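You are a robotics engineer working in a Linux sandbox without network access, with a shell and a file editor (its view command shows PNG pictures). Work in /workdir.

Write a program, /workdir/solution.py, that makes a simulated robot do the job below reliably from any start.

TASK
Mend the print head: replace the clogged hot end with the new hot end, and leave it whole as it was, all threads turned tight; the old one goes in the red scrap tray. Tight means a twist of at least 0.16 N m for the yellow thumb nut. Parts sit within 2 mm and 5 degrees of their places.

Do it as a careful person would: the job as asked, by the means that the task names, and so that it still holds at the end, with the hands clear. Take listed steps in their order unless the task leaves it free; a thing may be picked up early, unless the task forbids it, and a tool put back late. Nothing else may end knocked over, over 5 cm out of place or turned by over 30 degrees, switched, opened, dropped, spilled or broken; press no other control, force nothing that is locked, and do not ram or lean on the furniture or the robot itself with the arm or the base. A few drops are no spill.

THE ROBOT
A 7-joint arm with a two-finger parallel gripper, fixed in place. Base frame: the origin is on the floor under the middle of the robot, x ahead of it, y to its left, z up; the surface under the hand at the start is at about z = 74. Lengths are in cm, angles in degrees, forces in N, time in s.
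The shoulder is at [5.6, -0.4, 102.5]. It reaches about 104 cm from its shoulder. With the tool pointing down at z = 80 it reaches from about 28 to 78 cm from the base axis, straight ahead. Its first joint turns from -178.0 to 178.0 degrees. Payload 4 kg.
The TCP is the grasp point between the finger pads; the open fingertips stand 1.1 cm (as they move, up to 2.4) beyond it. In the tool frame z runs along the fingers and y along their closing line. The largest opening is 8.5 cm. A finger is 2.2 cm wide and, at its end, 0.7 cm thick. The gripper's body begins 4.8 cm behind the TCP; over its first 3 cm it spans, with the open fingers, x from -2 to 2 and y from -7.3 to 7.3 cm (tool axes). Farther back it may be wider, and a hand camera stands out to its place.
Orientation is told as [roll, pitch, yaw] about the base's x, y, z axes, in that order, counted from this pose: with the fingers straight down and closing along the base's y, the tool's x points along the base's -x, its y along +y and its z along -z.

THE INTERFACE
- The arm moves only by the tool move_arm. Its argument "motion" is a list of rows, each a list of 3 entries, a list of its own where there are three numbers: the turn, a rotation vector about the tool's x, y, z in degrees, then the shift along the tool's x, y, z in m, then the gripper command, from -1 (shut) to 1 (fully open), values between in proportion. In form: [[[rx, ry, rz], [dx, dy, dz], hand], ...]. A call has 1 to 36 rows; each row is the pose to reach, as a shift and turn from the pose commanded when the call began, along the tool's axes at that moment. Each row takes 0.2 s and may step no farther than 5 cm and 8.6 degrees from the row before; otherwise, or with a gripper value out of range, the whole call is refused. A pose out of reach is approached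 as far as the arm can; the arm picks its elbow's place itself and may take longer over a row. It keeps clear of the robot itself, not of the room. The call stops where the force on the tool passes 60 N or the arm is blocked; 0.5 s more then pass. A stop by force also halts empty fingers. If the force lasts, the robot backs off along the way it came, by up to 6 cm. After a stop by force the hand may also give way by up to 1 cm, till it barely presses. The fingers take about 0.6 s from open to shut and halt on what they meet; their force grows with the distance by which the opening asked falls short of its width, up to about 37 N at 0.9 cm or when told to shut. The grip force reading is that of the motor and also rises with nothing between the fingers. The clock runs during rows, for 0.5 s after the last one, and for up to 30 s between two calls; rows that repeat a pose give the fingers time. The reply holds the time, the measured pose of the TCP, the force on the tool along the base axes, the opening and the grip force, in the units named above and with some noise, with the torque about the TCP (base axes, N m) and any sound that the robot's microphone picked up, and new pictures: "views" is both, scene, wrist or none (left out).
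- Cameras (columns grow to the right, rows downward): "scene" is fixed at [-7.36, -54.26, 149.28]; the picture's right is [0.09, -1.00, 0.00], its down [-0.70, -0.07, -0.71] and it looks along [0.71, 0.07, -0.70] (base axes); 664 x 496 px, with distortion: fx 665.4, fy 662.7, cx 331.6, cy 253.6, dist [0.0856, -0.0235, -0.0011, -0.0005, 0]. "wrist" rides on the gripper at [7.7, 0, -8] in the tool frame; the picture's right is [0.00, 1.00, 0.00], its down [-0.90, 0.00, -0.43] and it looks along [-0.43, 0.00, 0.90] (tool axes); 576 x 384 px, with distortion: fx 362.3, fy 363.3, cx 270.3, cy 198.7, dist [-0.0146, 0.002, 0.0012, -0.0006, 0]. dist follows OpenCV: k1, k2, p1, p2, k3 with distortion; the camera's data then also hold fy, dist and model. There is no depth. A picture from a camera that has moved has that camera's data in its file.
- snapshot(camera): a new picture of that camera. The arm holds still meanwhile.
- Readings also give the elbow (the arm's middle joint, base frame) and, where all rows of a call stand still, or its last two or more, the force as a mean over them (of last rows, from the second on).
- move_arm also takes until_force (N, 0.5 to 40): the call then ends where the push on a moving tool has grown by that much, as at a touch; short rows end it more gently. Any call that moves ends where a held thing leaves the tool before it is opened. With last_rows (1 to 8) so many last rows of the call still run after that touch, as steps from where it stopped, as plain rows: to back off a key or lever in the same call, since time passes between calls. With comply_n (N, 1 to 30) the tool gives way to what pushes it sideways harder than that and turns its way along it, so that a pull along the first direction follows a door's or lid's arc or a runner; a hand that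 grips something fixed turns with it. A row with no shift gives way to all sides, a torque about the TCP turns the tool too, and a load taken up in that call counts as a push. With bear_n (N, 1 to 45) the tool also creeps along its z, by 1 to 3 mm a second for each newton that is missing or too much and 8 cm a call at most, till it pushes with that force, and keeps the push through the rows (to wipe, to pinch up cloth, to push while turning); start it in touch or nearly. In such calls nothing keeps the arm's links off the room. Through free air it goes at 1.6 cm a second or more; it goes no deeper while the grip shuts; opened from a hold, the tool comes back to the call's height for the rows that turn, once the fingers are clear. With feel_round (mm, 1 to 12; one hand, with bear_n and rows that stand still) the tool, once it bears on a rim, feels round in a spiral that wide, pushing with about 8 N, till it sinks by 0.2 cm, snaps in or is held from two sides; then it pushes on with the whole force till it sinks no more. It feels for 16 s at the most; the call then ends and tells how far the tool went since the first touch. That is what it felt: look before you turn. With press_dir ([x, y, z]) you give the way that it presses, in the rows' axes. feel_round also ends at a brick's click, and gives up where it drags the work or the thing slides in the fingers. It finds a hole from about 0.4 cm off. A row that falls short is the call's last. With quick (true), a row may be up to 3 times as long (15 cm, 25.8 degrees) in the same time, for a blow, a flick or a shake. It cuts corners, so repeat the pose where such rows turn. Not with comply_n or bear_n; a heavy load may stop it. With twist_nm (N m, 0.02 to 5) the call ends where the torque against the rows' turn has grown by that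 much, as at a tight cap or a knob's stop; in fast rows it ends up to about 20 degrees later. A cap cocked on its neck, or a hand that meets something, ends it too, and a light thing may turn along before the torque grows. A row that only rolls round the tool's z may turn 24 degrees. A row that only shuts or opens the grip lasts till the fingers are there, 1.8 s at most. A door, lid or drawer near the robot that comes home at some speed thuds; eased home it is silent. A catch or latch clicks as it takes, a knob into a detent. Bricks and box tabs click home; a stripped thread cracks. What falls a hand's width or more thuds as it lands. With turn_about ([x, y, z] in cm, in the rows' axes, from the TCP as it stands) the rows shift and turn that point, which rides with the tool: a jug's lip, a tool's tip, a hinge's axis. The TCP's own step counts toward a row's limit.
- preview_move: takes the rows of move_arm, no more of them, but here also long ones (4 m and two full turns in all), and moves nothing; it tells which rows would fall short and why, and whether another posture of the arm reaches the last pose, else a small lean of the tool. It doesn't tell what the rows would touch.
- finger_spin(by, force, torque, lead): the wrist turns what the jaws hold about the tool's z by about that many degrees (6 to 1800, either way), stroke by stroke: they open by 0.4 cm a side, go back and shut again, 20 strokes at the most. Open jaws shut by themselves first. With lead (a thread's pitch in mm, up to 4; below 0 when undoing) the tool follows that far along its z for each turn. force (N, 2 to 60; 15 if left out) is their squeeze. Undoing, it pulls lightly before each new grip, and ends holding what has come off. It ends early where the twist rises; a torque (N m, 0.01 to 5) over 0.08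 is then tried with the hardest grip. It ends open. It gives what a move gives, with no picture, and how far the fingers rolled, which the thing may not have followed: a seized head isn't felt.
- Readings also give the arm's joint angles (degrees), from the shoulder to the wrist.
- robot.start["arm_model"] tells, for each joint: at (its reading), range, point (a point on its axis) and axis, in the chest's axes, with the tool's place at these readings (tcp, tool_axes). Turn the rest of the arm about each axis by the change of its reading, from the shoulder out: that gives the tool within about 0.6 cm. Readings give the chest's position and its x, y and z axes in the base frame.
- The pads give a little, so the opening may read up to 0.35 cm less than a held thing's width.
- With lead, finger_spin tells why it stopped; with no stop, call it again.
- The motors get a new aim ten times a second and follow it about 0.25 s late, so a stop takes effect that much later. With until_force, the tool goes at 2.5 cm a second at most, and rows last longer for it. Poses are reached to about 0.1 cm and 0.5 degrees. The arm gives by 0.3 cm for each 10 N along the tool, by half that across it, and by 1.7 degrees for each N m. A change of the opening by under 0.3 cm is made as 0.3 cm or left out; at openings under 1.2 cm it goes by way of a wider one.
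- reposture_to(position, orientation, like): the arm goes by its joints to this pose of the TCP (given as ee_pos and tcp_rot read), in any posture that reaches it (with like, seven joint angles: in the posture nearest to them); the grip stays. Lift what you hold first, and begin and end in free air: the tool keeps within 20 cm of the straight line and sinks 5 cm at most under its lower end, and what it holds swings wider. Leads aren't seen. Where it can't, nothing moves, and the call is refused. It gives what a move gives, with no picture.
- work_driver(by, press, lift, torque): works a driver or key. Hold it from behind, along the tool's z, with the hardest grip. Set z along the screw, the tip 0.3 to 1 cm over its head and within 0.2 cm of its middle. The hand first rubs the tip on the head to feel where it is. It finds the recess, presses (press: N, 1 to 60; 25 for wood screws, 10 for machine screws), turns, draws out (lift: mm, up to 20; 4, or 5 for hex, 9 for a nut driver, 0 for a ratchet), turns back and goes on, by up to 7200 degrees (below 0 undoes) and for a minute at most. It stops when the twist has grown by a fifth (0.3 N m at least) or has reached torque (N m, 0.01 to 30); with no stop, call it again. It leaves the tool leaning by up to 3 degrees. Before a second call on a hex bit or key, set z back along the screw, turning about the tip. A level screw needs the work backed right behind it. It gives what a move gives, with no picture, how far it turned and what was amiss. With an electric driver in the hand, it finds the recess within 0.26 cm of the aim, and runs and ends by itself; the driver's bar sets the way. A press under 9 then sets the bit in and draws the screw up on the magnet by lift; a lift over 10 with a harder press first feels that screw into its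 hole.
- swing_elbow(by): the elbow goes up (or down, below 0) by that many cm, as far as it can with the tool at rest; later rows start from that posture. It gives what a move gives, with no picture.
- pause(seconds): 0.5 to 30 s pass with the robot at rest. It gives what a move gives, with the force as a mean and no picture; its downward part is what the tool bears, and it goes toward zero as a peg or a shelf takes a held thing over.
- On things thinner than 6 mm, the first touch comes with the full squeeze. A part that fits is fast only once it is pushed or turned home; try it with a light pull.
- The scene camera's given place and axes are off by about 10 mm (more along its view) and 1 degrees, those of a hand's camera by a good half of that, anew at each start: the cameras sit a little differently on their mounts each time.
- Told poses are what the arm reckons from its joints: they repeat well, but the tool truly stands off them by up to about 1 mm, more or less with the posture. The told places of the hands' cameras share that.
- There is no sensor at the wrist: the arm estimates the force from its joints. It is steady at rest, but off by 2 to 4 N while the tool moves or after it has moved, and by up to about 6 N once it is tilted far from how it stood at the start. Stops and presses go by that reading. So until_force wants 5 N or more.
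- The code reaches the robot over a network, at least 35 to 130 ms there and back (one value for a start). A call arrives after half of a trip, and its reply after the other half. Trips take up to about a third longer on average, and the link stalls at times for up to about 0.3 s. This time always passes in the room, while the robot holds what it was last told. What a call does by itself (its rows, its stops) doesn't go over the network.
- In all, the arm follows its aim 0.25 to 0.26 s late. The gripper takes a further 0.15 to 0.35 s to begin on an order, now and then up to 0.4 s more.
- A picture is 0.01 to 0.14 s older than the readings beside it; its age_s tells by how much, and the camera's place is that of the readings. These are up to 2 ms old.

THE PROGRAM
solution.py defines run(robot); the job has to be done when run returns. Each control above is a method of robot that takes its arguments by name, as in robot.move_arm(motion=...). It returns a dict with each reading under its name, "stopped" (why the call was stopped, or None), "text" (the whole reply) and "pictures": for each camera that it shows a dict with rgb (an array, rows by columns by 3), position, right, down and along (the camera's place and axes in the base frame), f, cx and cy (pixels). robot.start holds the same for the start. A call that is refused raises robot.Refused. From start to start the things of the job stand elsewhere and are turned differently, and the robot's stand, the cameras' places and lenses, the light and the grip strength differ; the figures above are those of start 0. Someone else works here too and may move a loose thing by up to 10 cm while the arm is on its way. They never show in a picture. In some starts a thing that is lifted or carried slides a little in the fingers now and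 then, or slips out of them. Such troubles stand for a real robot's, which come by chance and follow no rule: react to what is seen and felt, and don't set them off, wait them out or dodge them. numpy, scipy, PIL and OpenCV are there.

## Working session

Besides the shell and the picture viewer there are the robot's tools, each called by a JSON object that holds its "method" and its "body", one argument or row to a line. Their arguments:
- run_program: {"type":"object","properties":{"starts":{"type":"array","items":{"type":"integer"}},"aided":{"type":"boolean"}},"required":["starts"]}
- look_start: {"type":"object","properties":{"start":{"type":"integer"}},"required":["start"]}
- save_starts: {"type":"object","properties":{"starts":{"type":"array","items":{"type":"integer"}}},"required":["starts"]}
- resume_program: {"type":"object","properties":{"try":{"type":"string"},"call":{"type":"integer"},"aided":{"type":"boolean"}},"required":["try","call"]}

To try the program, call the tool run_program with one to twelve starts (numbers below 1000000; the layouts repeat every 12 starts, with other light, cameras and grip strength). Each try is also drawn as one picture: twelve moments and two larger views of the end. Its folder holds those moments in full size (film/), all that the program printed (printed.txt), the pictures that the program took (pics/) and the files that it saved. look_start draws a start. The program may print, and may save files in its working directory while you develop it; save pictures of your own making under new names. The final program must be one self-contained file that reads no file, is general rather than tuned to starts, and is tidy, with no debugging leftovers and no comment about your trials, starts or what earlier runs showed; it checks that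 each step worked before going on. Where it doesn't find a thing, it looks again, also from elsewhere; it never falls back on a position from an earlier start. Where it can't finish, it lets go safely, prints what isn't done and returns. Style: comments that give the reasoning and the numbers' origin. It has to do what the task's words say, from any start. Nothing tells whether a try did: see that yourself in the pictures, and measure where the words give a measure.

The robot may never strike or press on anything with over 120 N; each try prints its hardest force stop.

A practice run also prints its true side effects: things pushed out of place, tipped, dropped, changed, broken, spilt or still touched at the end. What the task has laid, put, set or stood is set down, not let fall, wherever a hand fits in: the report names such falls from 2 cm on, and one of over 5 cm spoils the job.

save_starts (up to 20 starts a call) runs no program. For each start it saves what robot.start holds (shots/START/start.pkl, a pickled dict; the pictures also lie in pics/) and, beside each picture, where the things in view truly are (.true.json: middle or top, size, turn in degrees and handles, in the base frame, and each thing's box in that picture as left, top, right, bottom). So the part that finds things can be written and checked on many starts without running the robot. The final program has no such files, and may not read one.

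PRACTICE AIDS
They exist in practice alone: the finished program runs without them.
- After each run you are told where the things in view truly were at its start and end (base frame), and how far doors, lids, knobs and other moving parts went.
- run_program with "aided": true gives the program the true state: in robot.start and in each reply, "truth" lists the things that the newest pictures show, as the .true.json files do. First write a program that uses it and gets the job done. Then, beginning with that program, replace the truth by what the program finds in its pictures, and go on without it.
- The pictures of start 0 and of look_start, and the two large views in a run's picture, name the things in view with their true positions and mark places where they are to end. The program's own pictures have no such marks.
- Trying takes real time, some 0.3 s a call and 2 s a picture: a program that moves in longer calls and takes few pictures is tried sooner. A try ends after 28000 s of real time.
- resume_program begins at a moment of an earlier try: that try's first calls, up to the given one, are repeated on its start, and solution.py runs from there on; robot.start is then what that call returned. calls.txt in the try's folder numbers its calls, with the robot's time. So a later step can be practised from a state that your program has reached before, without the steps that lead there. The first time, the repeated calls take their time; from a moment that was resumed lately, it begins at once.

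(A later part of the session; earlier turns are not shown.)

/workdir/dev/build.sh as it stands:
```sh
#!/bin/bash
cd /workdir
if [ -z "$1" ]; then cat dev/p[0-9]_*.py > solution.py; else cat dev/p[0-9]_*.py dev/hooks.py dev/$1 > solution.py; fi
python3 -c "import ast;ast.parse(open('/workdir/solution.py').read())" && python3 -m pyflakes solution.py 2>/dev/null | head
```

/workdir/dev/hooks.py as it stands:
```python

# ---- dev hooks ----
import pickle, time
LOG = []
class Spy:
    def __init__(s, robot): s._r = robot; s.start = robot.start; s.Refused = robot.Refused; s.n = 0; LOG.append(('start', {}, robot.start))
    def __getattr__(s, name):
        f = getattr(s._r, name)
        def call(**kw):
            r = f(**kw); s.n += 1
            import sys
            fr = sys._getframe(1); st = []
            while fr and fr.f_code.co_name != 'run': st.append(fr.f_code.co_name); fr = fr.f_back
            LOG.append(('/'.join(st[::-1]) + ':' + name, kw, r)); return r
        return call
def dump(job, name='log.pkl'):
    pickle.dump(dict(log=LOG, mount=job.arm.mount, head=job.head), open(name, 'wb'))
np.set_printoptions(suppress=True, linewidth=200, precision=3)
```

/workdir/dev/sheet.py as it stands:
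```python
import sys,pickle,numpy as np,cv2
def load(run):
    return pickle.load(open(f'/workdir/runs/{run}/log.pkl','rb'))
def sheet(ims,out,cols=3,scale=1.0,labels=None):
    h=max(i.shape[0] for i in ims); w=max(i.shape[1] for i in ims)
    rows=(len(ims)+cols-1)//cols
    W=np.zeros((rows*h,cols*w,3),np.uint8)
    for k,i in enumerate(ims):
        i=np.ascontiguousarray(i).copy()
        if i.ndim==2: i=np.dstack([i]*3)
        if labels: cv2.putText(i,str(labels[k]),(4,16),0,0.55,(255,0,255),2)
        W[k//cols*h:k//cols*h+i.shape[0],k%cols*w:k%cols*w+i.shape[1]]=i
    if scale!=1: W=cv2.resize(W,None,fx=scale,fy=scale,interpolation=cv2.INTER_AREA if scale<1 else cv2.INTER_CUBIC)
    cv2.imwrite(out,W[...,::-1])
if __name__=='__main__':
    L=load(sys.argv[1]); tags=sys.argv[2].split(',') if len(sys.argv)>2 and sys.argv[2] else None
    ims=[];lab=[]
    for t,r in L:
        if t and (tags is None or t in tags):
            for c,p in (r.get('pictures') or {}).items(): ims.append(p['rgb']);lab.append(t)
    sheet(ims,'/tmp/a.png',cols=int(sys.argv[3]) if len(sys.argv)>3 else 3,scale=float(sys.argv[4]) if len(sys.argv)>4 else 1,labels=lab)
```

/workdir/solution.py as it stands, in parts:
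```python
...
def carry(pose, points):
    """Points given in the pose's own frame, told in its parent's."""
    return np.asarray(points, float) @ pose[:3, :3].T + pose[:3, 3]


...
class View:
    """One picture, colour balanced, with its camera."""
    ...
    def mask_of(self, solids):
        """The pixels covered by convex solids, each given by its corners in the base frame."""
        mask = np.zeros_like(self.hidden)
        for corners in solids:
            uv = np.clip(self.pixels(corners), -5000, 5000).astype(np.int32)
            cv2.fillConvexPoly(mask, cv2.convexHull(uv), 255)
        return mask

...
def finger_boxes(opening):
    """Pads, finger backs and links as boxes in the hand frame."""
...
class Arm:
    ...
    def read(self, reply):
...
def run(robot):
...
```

{"method": "run_program", "body": {
  "starts": [12,13,14,15,16,17,18,19,20,21,22,23],
  "aided": true
}}

```text
start 12: the program ran to its end; ended at 52 s after 32 calls; force stops 0; side effects: none; picture: runs/010_start12/film.png
truly, at the start (base frame, cm): new hot end middle [40.7, -71.4, 75.1], turned -115.0 degrees; orange fan shroud middle [45.3, -52.3, 77.5], turned -135.0 degrees; black cooling fan middle [45.3, -52.3, 79.6], turned -135.0 degrees; teal fan grille middle [45.3, -52.3, 80.5], turned -135.0 degrees; yellow thumb nut middle [45.3, -49.5, 81.6], turned -135.0 degrees; yellow thumb nut middle [45.3, -55.2, 81.6], turned -135.0 degrees; clogged hot end middle [45.0, -52.1, 77.5], turned -135.0 degrees; red scrap tray top [68.6, -34.6, 74.4], turned -132.0 degrees; spare part rest middle [29.0, -68.6, 75.0], turned -135.0 degrees
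truly, at the end (base frame, cm): new hot end middle [40.7, -71.4, 75.1], turned -115.0 degrees; orange fan shroud middle [45.3, -52.3, 77.5], turned -135.0 degrees; black cooling fan middle [45.3, -52.3, 79.6], turned -135.0 degrees; teal fan grille middle [45.3, -52.3, 80.5], turned -135.0 degrees; yellow thumb nut middle [45.3, -49.5, 81.6], turned -135.0 degrees; yellow thumb nut middle [45.3, -55.2, 81.6], turned -135.0 degrees; clogged hot end middle [45.0, -52.1, 77.5], turned -135.0 degrees; red scrap tray top [68.6, -34.6, 74.4], turned -132.0 degrees; spare part rest middle [29.0, -68.6, 75.0], turned -135.0 degrees; leaflet middle [65.1, -72.4, 87.3], turned -137.0 degrees
head [ 45.927 -52.309  73.466   0.      0.    -45.188]
head [ 45.271 -52.341  73.328   0.      0.    -45.127] mount [ 0.127 -0.05  -0.046 -0.242  0.58   0.119] [-7.871  0.088  7.974]
head [ 45.271 -52.341  74.034   0.      0.    -45.127] [-7.871  0.088  8.679]
{'name': 'new hot end', 'centre': [40.7, -71.4, 75.1], 'size': [2.2, 6.6, 2.2], 'yaw': -115.0, 'tilt': 0, 'foot_top_z': [74.0, 76.2]}

start 13: the program ran to its end; ended at 58 s after 33 calls; force stops 0; side effects: none; picture: runs/010_start13/film.png
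truly, at the start (base frame, cm): new hot end middle [76.4, -30.3, 75.1], turned 49.0 degrees; orange fan shroud middle [69.0, -15.0, 77.5], turned -90.0 degrees; black cooling fan middle [69.0, -15.0, 79.6], turned -90.0 degrees; teal fan grille middle [69.0, -15.0, 80.5], turned -90.0 degrees; yellow thumb nut middle [67.0, -13.0, 81.6], turned -90.0 degrees; yellow thumb nut middle [71.0, -17.0, 81.6], turned -90.0 degrees; clogged hot end middle [68.7, -15.0, 77.5], turned -90.0 degrees; red scrap tray top [73.0, 14.0, 74.4], turned -87.0 degrees; red scrap tray middle [73.0, 14.0, 75.4], turned -87.0 degrees
truly, at the end (base frame, cm): new hot end middle [76.4, -30.3, 75.1], turned 49.0 degrees; orange fan shroud middle [69.0, -15.0, 77.5], turned -90.0 degrees; black cooling fan middle [69.0, -15.0, 79.6], turned -90.0 degrees; teal fan grille middle [69.0, -15.0, 80.5], turned -90.0 degrees; yellow thumb nut middle [67.0, -13.0, 81.6], turned -90.0 degrees; yellow thumb nut middle [71.0, -17.0, 81.6], turned -90.0 degrees; clogged hot end middle [68.7, -15.0, 77.5], turned -90.0 degrees; spare part rest middle [69.0, -38.0, 75.0], turned -90.0 degrees; leaflet middle [96.6, -13.8, 87.3], turned -84.0 degrees; red scrap tray middle [73.0, 14.0, 75.4], turned -87.0 degrees
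head [ 68.467 -15.228  74.984   0.      0.      0.5  ]
head [ 68.98  -15.017  75.038   0.      0.      0.02 ] mount [-0.243  0.065  0.01   0.182 -0.149  0.417] [-7.697 -0.156  8.009]
head [ 68.98  -15.017  73.994   0.      0.      0.02 ] [-7.697 -0.156  6.965]
{'name': 'new hot end', 'centre': [76.4, -30.3, 75.1], 'size': [2.2, 6.6, 2.2], 'yaw': 49.0, 'tilt': 0, 'foot_top_z': [74.0, 76.2]}

start 14: the program ran to its end; ended at 54 s after 32 calls; force stops 0; side effects: none; picture: runs/010_start14/film.png
truly, at the start (base frame, cm): new hot end middle [47.0, -65.6, 75.1], turned -61.0 degrees; orange fan shroud middle [38.2, -59.4, 77.5], turned -135.0 degrees; black cooling fan middle [38.2, -59.4, 79.6], turned -135.0 degrees; teal fan grille middle [38.2, -59.4, 80.5], turned -135.0 degrees; yellow thumb nut middle [38.2, -56.6, 81.6], turned -135.0 degrees; yellow thumb nut middle [38.2, -62.2, 81.6], turned -135.0 degrees; clogged hot end middle [38.0, -59.2, 77.5], turned -135.0 degrees; red scrap tray top [61.5, -41.7, 74.4], turned -132.0 degrees
truly, at the end (base frame, cm): new hot end middle [47.0, -65.6, 75.1], turned -61.0 degrees; orange fan shroud middle [38.2, -59.4, 77.5], turned -135.0 degrees; black cooling fan middle [38.2, -59.4, 79.6], turned -135.0 degrees; teal fan grille middle [38.2, -59.4, 80.5], turned -135.0 degrees; yellow thumb nut middle [38.2, -56.6, 81.6], turned -135.0 degrees; yellow thumb nut middle [38.2, -62.2, 81.6], turned -135.0 degrees; clogged hot end middle [38.0, -59.2, 77.5], turned -135.0 degrees; red scrap tray top [61.5, -41.7, 74.4], turned -132.0 degrees; leaflet middle [63.8, -69.3, 87.3], turned -138.0 degrees; red scrap tray middle [61.5, -41.7, 75.4], turned -132.0 degrees; spare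 part rest middle [21.9, -75.7, 75.0], turned -135.0 degrees
head [ 37.903 -59.68   73.985   0.      0.    -44.913]
head [ 38.175 -59.413  73.918   0.      0.    -45.027] mount [-0.522  0.032  0.034 -0.066  0.189  0.097] [-7.716 -0.412  7.924]
head [ 38.175 -59.413  74.004   0.      0.    -45.027] [-7.716 -0.412  8.009]
{'name': 'new hot end', 'centre': [47.0, -65.6, 75.1], 'size': [2.2, 6.6, 2.2], 'yaw': -61.0, 'tilt': 0, 'foot_top_z': [74.0, 76.2]}

start 15: the program ran to its end; ended at 54 s after 32 calls; force stops 0; side effects: none; picture: runs/010_start15/film.png
truly, at the start (base frame, cm): new hot end middle [26.2, -74.7, 75.4], turned -144.0 degrees; orange fan shroud middle [38.2, -59.4, 77.5], turned -135.0 degrees; black cooling fan middle [38.2, -59.4, 79.6], turned -135.0 degrees; teal fan grille middle [38.2, -59.4, 80.5], turned -135.0 degrees; yellow thumb nut middle [38.2, -56.6, 81.6], turned -135.0 degrees; yellow thumb nut middle [38.2, -62.2, 81.6], turned -135.0 degrees; clogged hot end middle [38.0, -59.2, 77.5], turned -135.0 degrees; red scrap tray top [61.5, -41.7, 74.4], turned -132.0 degrees; red scrap tray middle [61.5, -41.7, 75.4], turned -132.0 degrees
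truly, at the end (base frame, cm): new hot end middle [26.2, -74.7, 75.4], turned -144.0 degrees; orange fan shroud middle [38.2, -59.4, 77.5], turned -135.0 degrees; black cooling fan middle [38.2, -59.4, 79.6], turned -135.0 degrees; teal fan grille middle [38.2, -59.4, 80.5], turned -135.0 degrees; yellow thumb nut middle [38.2, -56.6, 81.6], turned -135.0 degrees; yellow thumb nut middle [38.2, -62.2, 81.6], turned -135.0 degrees; clogged hot end middle [38.0, -59.2, 77.5], turned -135.0 degrees; red scrap tray top [61.5, -41.7, 74.4], turned -132.0 degrees; spare part rest middle [32.8, -76.6, 75.0], turned -118.0 degrees; leaflet middle [59.4, -77.7, 87.3], turned -135.0 degrees
head [ 38.635 -59.444  74.792   0.      0.    -44.704]
head [ 38.198 -59.378  74.655   0.      0.    -45.025] mount [0.274 0.472 0.223 0.006 0.049 0.342] [-7.298  0.134  7.962]
head [ 38.198 -59.378  74.004   0.      0.    -45.025] [-7.298  0.134  7.311]
{'name': 'new hot end', 'centre': [26.2, -74.7, 75.4], 'size': [2.2, 6.6, 2.2], 'yaw': -144.0, 'tilt': 19, 'foot_top_z': [73.3, 77.6]}

start 16: the program ran to its end; ended at 58 s after 32 calls; force stops 0; side effects: none; picture: runs/010_start16/film.png
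truly, at the start (base frame, cm): new hot end middle [58.2, -31.3, 75.1], turned 164.0 degrees; orange fan shroud middle [69.0, -25.0, 77.5], turned -90.0 degrees; black cooling fan middle [69.0, -25.0, 79.6], turned -90.0 degrees; teal fan grille middle [69.0, -25.0, 80.5], turned -90.0 degrees; yellow thumb nut middle [67.0, -23.0, 81.6], turned -90.0 degrees; yellow thumb nut middle [71.0, -27.0, 81.6], turned -90.0 degrees; clogged hot end middle [68.7, -25.0, 77.5], turned -90.0 degrees; red scrap tray top [73.0, 4.0, 74.4], turned -87.0 degrees
truly, at the end (base frame, cm): new hot end middle [58.2, -31.3, 75.1], turned 164.0 degrees; orange fan shroud middle [69.0, -25.0, 77.5], turned -90.0 degrees; black cooling fan middle [69.0, -25.0, 79.6], turned -90.0 degrees; teal fan grille middle [69.0, -25.0, 80.5], turned -90.0 degrees; yellow thumb nut middle [67.0, -23.0, 81.6], turned -90.0 degrees; yellow thumb nut middle [71.0, -27.0, 81.6], turned -90.0 degrees; clogged hot end middle [68.7, -25.0, 77.5], turned -90.0 degrees; red scrap tray top [73.0, 4.0, 74.4], turned -87.0 degrees; spare part rest middle [69.0, -48.0, 75.0], turned -90.0 degrees; leaflet middle [92.1, -30.6, 87.3], turned -101.0 degrees; red scrap tray middle [73.0, 4.0, 75.4], turned -87.0 degrees
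head [ 69.219 -24.628  74.016   0.      0.     -0.182]
head [ 68.986 -25.002  74.031   0.      0.      0.108] mount [ 0.365 -0.094 -0.068 -0.224  0.116 -0.236] [-7.894  0.282  7.98 ]
head [ 68.986 -25.002  74.024   0.      0.      0.108] [-7.894  0.282  7.973]
{'name': 'new hot end', 'centre': [58.2, -31.3, 75.1], 'size': [2.2, 6.6, 2.2], 'yaw': 164.0, 'tilt': 131, 'foot_top_z': [73.6, 76.7]}

start 17: the program ran to its end; ended at 57 s after 32 calls; force stops 0; side effects: none; picture: runs/010_start17/film.png
truly, at the start (base frame, cm): new hot end middle [54.1, -28.8, 75.1], turned -127.0 degrees; orange fan shroud middle [69.0, -15.0, 77.5], turned -90.0 degrees; black cooling fan middle [69.0, -15.0, 79.6], turned -90.0 degrees; teal fan grille middle [69.0, -15.0, 80.5], turned -90.0 degrees; yellow thumb nut middle [67.0, -13.0, 81.6], turned -90.0 degrees; yellow thumb nut middle [71.0, -17.0, 81.6], turned -90.0 degrees; clogged hot end middle [68.7, -15.0, 77.5], turned -90.0 degrees; red scrap tray top [73.0, 14.0, 74.4], turned -87.0 degrees; spare part rest middle [62.0, -28.7, 75.0], turned -64.0 degrees
truly, at the end (base frame, cm): new hot end middle [54.1, -28.8, 75.1], turned -127.0 degrees; orange fan shroud middle [69.0, -15.0, 77.5], turned -90.0 degrees; black cooling fan middle [69.0, -15.0, 79.6], turned -90.0 degrees; teal fan grille middle [69.0, -15.0, 80.5], turned -90.0 degrees; yellow thumb nut middle [67.0, -13.0, 81.6], turned -90.0 degrees; yellow thumb nut middle [71.0, -17.0, 81.6], turned -90.0 degrees; clogged hot end middle [68.7, -15.0, 77.5], turned -90.0 degrees; red scrap tray top [73.0, 14.0, 74.4], turned -87.0 degrees; spare part rest middle [62.0, -28.7, 75.0], turned -64.0 degrees; leaflet middle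 [94.3, -25.6, 87.3], turned -87.0 degrees
head [ 69.338 -14.925  74.603   0.      0.      0.336]
head [ 68.968 -15.034  74.51    0.      0.     -0.207] mount [-0.236  0.44   0.094 -0.058  0.449  0.552] [-7.382 -0.209  8.015]
head [ 68.968 -15.034  73.974   0.      0.     -0.207] [-7.382 -0.209  7.479]
{'name': 'new hot end', 'centre': [54.1, -28.8, 75.1], 'size': [2.2, 6.6, 2.2], 'yaw': -127.0, 'tilt': 0, 'foot_top_z': [74.0, 76.2]}

start 18: the program ran to its end; ended at 50 s after 32 calls; force stops 0; side effects: none; picture: runs/010_start18/film.png
truly, at the start (base frame, cm): new hot end middle [16.4, -70.1, 75.1], turned 75.0 degrees; orange fan shroud middle [38.2, -59.4, 77.5], turned -135.0 degrees; black cooling fan middle [38.2, -59.4, 79.6], turned -135.0 degrees; teal fan grille middle [38.2, -59.4, 80.5], turned -135.0 degrees; yellow thumb nut middle [38.2, -56.6, 81.6], turned -135.0 degrees; yellow thumb nut middle [38.2, -62.2, 81.6], turned -135.0 degrees; clogged hot end middle [38.0, -59.2, 77.5], turned -135.0 degrees; red scrap tray top [61.5, -41.7, 74.4], turned -132.0 degrees
truly, at the end (base frame, cm): new hot end middle [16.4, -70.1, 75.1], turned 75.0 degrees; orange fan shroud middle [38.2, -59.4, 77.5], turned -135.0 degrees; black cooling fan middle [38.2, -59.4, 79.6], turned -135.0 degrees; teal fan grille middle [38.2, -59.4, 80.5], turned -135.0 degrees; yellow thumb nut middle [38.2, -62.2, 81.6], turned -135.0 degrees; red scrap tray top [61.5, -41.7, 74.4], turned -132.0 degrees; spare part rest middle [18.0, -77.0, 75.0], turned -146.0 degrees; leaflet middle [49.8, -84.2, 87.3], turned -127.0 degrees
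head [ 38.231 -60.266  74.205   0.      0.    -44.911]
head [ 38.197 -59.392  73.878   0.      0.    -45.003] mount [-0.333  0.585  0.289 -0.156 -0.098  0.13 ] [-7.078 -0.453  7.931]
head [ 38.197 -59.392  73.964   0.      0.    -45.003] [-7.078 -0.453  8.017]
{'name': 'new hot end', 'centre': [16.4, -70.1, 75.1], 'size': [2.2, 6.6, 2.2], 'yaw': 75.0, 'tilt': 0, 'foot_top_z': [74.0, 76.2]}

start 19: the program ran to its end; ended at 55 s after 32 calls; force stops 0; side effects: none; picture: runs/010_start19/film.png
truly, at the start (base frame, cm): new hot end middle [60.3, -12.8, 75.1], turned 99.0 degrees; orange fan shroud middle [69.0, -5.0, 77.5], turned -90.0 degrees; black cooling fan middle [69.0, -5.0, 79.6], turned -90.0 degrees; teal fan grille middle [69.0, -5.0, 80.5], turned -90.0 degrees; yellow thumb nut middle [67.0, -3.0, 81.6], turned -90.0 degrees; yellow thumb nut middle [71.0, -7.0, 81.6], turned -90.0 degrees; clogged hot end middle [68.7, -5.0, 77.5], turned -90.0 degrees; red scrap tray top [73.0, 24.0, 74.4], turned -87.0 degrees
truly, at the end (base frame, cm): new hot end middle [60.3, -12.8, 75.1], turned 99.0 degrees; orange fan shroud middle [69.0, -5.0, 77.5], turned -90.0 degrees; black cooling fan middle [69.0, -5.0, 79.6], turned -90.0 degrees; teal fan grille middle [69.0, -5.0, 80.5], turned -90.0 degrees; yellow thumb nut middle [67.0, -3.0, 81.6], turned -90.0 degrees; yellow thumb nut middle [71.0, -7.0, 81.6], turned -90.0 degrees; clogged hot end middle [68.7, -5.0, 77.5], turned -90.0 degrees; red scrap tray top [73.0, 24.0, 74.4], turned -87.0 degrees; spare part rest middle [69.0, -28.0, 75.0], turned -90.0 degrees; leaflet middle [93.9, -14.9, 87.3], turned -88.0 degrees; red scrap tray middle [73.0, 24.0, 75.4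], turned -87.0 degrees
head [68.328 -4.186 74.698  0.     0.    -0.07 ]
head [68.97  -5.019 74.89   0.     0.    -0.067] mount [ 0.472 -0.239 -0.206  0.275  0.357  0.061] [-7.885  0.528  8.033]
head [68.97  -5.019 74.024  0.     0.    -0.067] [-7.885  0.528  7.167]
{'name': 'new hot end', 'centre': [60.3, -12.8, 75.1], 'size': [2.2, 6.6, 2.2], 'yaw': 99.0, 'tilt': 0, 'foot_top_z': [74.0, 76.2]}

start 20: the program ran to its end; ended at 55 s after 32 calls; force stops 0; side effects: none; picture: runs/010_start20/film.png
truly, at the start (base frame, cm): new hot end middle [70.0, -6.7, 75.3], turned 154.0 degrees; orange fan shroud middle [69.0, -15.0, 77.5], turned -90.0 degrees; black cooling fan middle [69.0, -15.0, 79.6], turned -90.0 degrees; teal fan grille middle [69.0, -15.0, 80.5], turned -90.0 degrees; yellow thumb nut middle [67.0, -13.0, 81.6], turned -90.0 degrees; yellow thumb nut middle [71.0, -17.0, 81.6], turned -90.0 degrees; clogged hot end middle [68.7, -15.0, 77.5], turned -90.0 degrees; red scrap tray top [73.0, 14.0, 74.4], turned -87.0 degrees; red scrap tray middle [73.0, 14.0, 75.4], turned -87.0 degrees
truly, at the end (base frame, cm): new hot end middle [70.0, -6.7, 75.3], turned 154.0 degrees; orange fan shroud middle [69.0, -15.0, 77.5], turned -90.0 degrees; black cooling fan middle [69.0, -15.0, 79.6], turned -90.0 degrees; teal fan grille middle [69.0, -15.0, 80.5], turned -90.0 degrees; yellow thumb nut middle [67.0, -13.0, 81.6], turned -90.0 degrees; yellow thumb nut middle [71.0, -17.0, 81.6], turned -90.0 degrees; clogged hot end middle [68.7, -15.0, 77.5], turned -90.0 degrees; red scrap tray top [73.0, 14.0, 74.4], turned -87.0 degrees; red scrap tray middle [73.0, 14.0, 75.4], turned -87.0 degrees; leaflet middle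 [96.5, -7.0, 87.3], turned -97.0 degrees
head [ 68.854 -15.386  72.943   0.      0.      0.321]
head [ 68.945 -15.103  73.127   0.      0.      0.024] mount [-0.181 -0.37  -0.296 -0.074 -0.133  0.293] [-8.378 -0.17   8.051]
head [ 68.945 -15.103  74.004   0.      0.      0.024] [-8.378 -0.17   8.929]
{'name': 'new hot end', 'centre': [70.0, -6.7, 75.3], 'size': [2.2, 6.6, 2.2], 'yaw': 154.0, 'tilt': 18, 'foot_top_z': [73.3, 77.4]}

start 21: the program ran to its end; ended at 54 s after 32 calls; force stops 0; side effects: none; picture: runs/010_start21/film.png
truly, at the start (base frame, cm): new hot end middle [67.6, -34.7, 75.1], turned 127.0 degrees; orange fan shroud middle [69.0, 0.0, 77.5], turned -90.0 degrees; black cooling fan middle [69.0, 0.0, 79.6], turned -90.0 degrees; teal fan grille middle [69.0, 0.0, 80.5], turned -90.0 degrees; yellow thumb nut middle [67.0, 2.0, 81.6], turned -90.0 degrees; yellow thumb nut middle [71.0, -2.0, 81.6], turned -90.0 degrees; clogged hot end middle [68.7, 0.0, 77.5], turned -90.0 degrees; red scrap tray top [73.0, 29.0, 74.4], turned -87.0 degrees
truly, at the end (base frame, cm): new hot end middle [67.6, -34.7, 75.1], turned 127.0 degrees; orange fan shroud middle [69.0, 0.0, 77.5], turned -90.0 degrees; black cooling fan middle [69.0, 0.0, 79.6], turned -90.0 degrees; teal fan grille middle [69.0, 0.0, 80.5], turned -90.0 degrees; yellow thumb nut middle [67.0, 2.0, 81.6], turned -90.0 degrees; yellow thumb nut middle [71.0, -2.0, 81.6], turned -90.0 degrees; clogged hot end middle [68.7, 0.0, 77.5], turned -90.0 degrees; red scrap tray top [73.0, 29.0, 74.4], turned -87.0 degrees; spare part rest middle [69.9, -27.7, 75.0], turned -87.0 degrees
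head [68.028  0.372 73.77   0.     0.    -0.128]
head [68.999 -0.016 74.022  0.     0.     0.057] mount [ 0.171 -0.479 -0.257  0.547  0.313 -0.161] [-8.282  0.052  7.956]
head [68.999 -0.016 74.004  0.     0.     0.057] [-8.282  0.052  7.937]
{'name': 'new hot end', 'centre': [67.6, -34.7, 75.1], 'size': [2.2, 6.6, 2.2], 'yaw': 127.0, 'tilt': 67, 'foot_top_z': [73.7, 76.5]}

start 22: the program ran to its end; ended at 56 s after 32 calls; force stops 0; side effects: none; picture: runs/010_start22/film.png
truly, at the start (base frame, cm): new hot end middle [66.0, 8.7, 75.1], turned 108.0 degrees; orange fan shroud middle [74.0, 0.0, 77.5], turned -90.0 degrees; black cooling fan middle [74.0, 0.0, 79.6], turned -90.0 degrees; teal fan grille middle [74.0, 0.0, 80.5], turned -90.0 degrees; yellow thumb nut middle [72.0, 2.0, 81.6], turned -90.0 degrees; yellow thumb nut middle [76.0, -2.0, 81.6], turned -90.0 degrees; clogged hot end middle [73.7, 0.0, 77.5], turned -90.0 degrees; red scrap tray top [78.0, 29.0, 74.4], turned -87.0 degrees; spare part rest middle [74.0, -23.0, 75.0], turned -90.0 degrees
truly, at the end (base frame, cm): new hot end middle [66.0, 8.7, 75.1], turned 108.0 degrees; orange fan shroud middle [74.0, 0.0, 77.5], turned -90.0 degrees; black cooling fan middle [74.0, 0.0, 79.6], turned -90.0 degrees; teal fan grille middle [74.0, 0.0, 80.5], turned -90.0 degrees; yellow thumb nut middle [72.0, 2.0, 81.6], turned -90.0 degrees; yellow thumb nut middle [76.0, -2.0, 81.6], turned -90.0 degrees; clogged hot end middle [73.7, 0.0, 77.5], turned -90.0 degrees; red scrap tray top [78.0, 29.0, 74.4], turned -87.0 degrees; red scrap tray middle [78.0, 29.0, 75.4], turned -87.0 degrees; leaflet middle [91.7, -4.4, 87.3], turned -87.0 degrees; spare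 part rest middle [74.0, -23.0, 75.0], turned -90.0 degrees
head [73.395  0.341 74.111  0.     0.     0.032]
head [74.059 -0.106 74.023  0.     0.    -0.102] mount [ 0.249 -0.107  0.027  0.779  0.219  0.155] [-7.842  0.366  7.884]
head [74.059 -0.106 73.984  0.     0.    -0.102] [-7.842  0.366  7.844]
{'name': 'new hot end', 'centre': [66.0, 8.7, 75.1], 'size': [2.2, 6.6, 2.2], 'yaw': 108.0, 'tilt': 0, 'foot_top_z': [74.0, 76.2]}

start 23: the program ran to its end; ended at 52 s after 32 calls; force stops 0; side effects: none; picture: runs/010_start23/film.png
truly, at the start (base frame, cm): new hot end middle [63.1, -29.1, 75.1], turned -155.0 degrees; orange fan shroud middle [69.0, -15.0, 77.5], turned -90.0 degrees; black cooling fan middle [69.0, -15.0, 79.6], turned -90.0 degrees; teal fan grille middle [69.0, -15.0, 80.5], turned -90.0 degrees; yellow thumb nut middle [67.0, -13.0, 81.6], turned -90.0 degrees; yellow thumb nut middle [71.0, -17.0, 81.6], turned -90.0 degrees; clogged hot end middle [68.7, -15.0, 77.5], turned -90.0 degrees; red scrap tray top [73.0, 14.0, 74.4], turned -87.0 degrees; red scrap tray middle [73.0, 14.0, 75.4], turned -87.0 degrees
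truly, at the end (base frame, cm): new hot end middle [63.1, -29.1, 75.1], turned -155.0 degrees; orange fan shroud middle [69.0, -15.0, 77.5], turned -90.0 degrees; black cooling fan middle [69.0, -15.0, 79.6], turned -90.0 degrees; teal fan grille middle [69.0, -15.0, 80.5], turned -90.0 degrees; yellow thumb nut middle [67.0, -13.0, 81.6], turned -90.0 degrees; yellow thumb nut middle [71.0, -17.0, 81.6], turned -90.0 degrees; clogged hot end middle [68.7, -15.0, 77.5], turned -90.0 degrees; spare part rest middle [69.0, -38.0, 75.0], turned -90.0 degrees; leaflet middle [96.4, -15.4, 87.3], turned -86.0 degrees
head [ 69.63  -15.455  72.953   0.      0.      0.356]
head [ 68.997 -14.95   72.97    0.      0.      0.073] mount [-0.313  0.156 -0.13  -0.367 -0.124  0.272] [-7.505 -0.24   8.114]
head [ 68.997 -14.95   73.904   0.      0.      0.073] [-7.505 -0.24   9.049]
{'name': 'new hot end', 'centre': [63.1, -29.1, 75.1], 'size': [2.2, 6.6, 2.2], 'yaw': -155.0, 'tilt': 0, 'foot_top_z': [74.0, 76.2]}
```

```bash
cd /workdir
cat >> dev/off.py <<'EOF'
def hand_of(r):
    T=np.eye(4); T[:3,:3]=Rotation.from_euler('xyz',r['tcp_rot'],degrees=True).as_matrix(); T[:3,3]=r['ee_pos']; return T
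def views_of(run,cam='wrist',name='log.pkl'):
    d=pickle.load(open(f'/workdir/runs/{run}/{name}','rb')); out=[]
    for n,(tag,kw,r) in enumerate(d['log']):
        p=(r.get('pictures') or {}).get(cam)
        if p is None: continue
        if cam=='wrist':
            h=hand_of(r); v=View(p,h@d['mount']); v.hand=h; v.hidden=v.mask_of([carry(h,b) for b in finger_boxes(r['gripper_width'])])
        else: v=View(p)
        v.tag=tag; v.n=n; v.r=r; out.append(v)
    return out,d
def u8(v): return (np.clip(v.rgb,0,1)*255).astype(np.uint8)
EOF
cat > /tmp/h2.py <<'EOF'
exec(open('/workdir/dev/off.py').read())
ims=[]
for s in range(12,24):
    V,d=views_of(f'010_start{s}'); v=V[-1]; im=u8(v)
    cs=cv2.findContours(v.hidden,cv2.RETR_EXTERNAL,cv2.CHAIN_APPROX_NONE)[0]; cv2.drawContours(im,cs,-1,(0,255,0),1)
    ims.append(im)
sheet(ims,'/tmp/a.png',3,labels=list(range(12)))
EOF
python3 /tmp/h2.py
```

```text
(no output)
```

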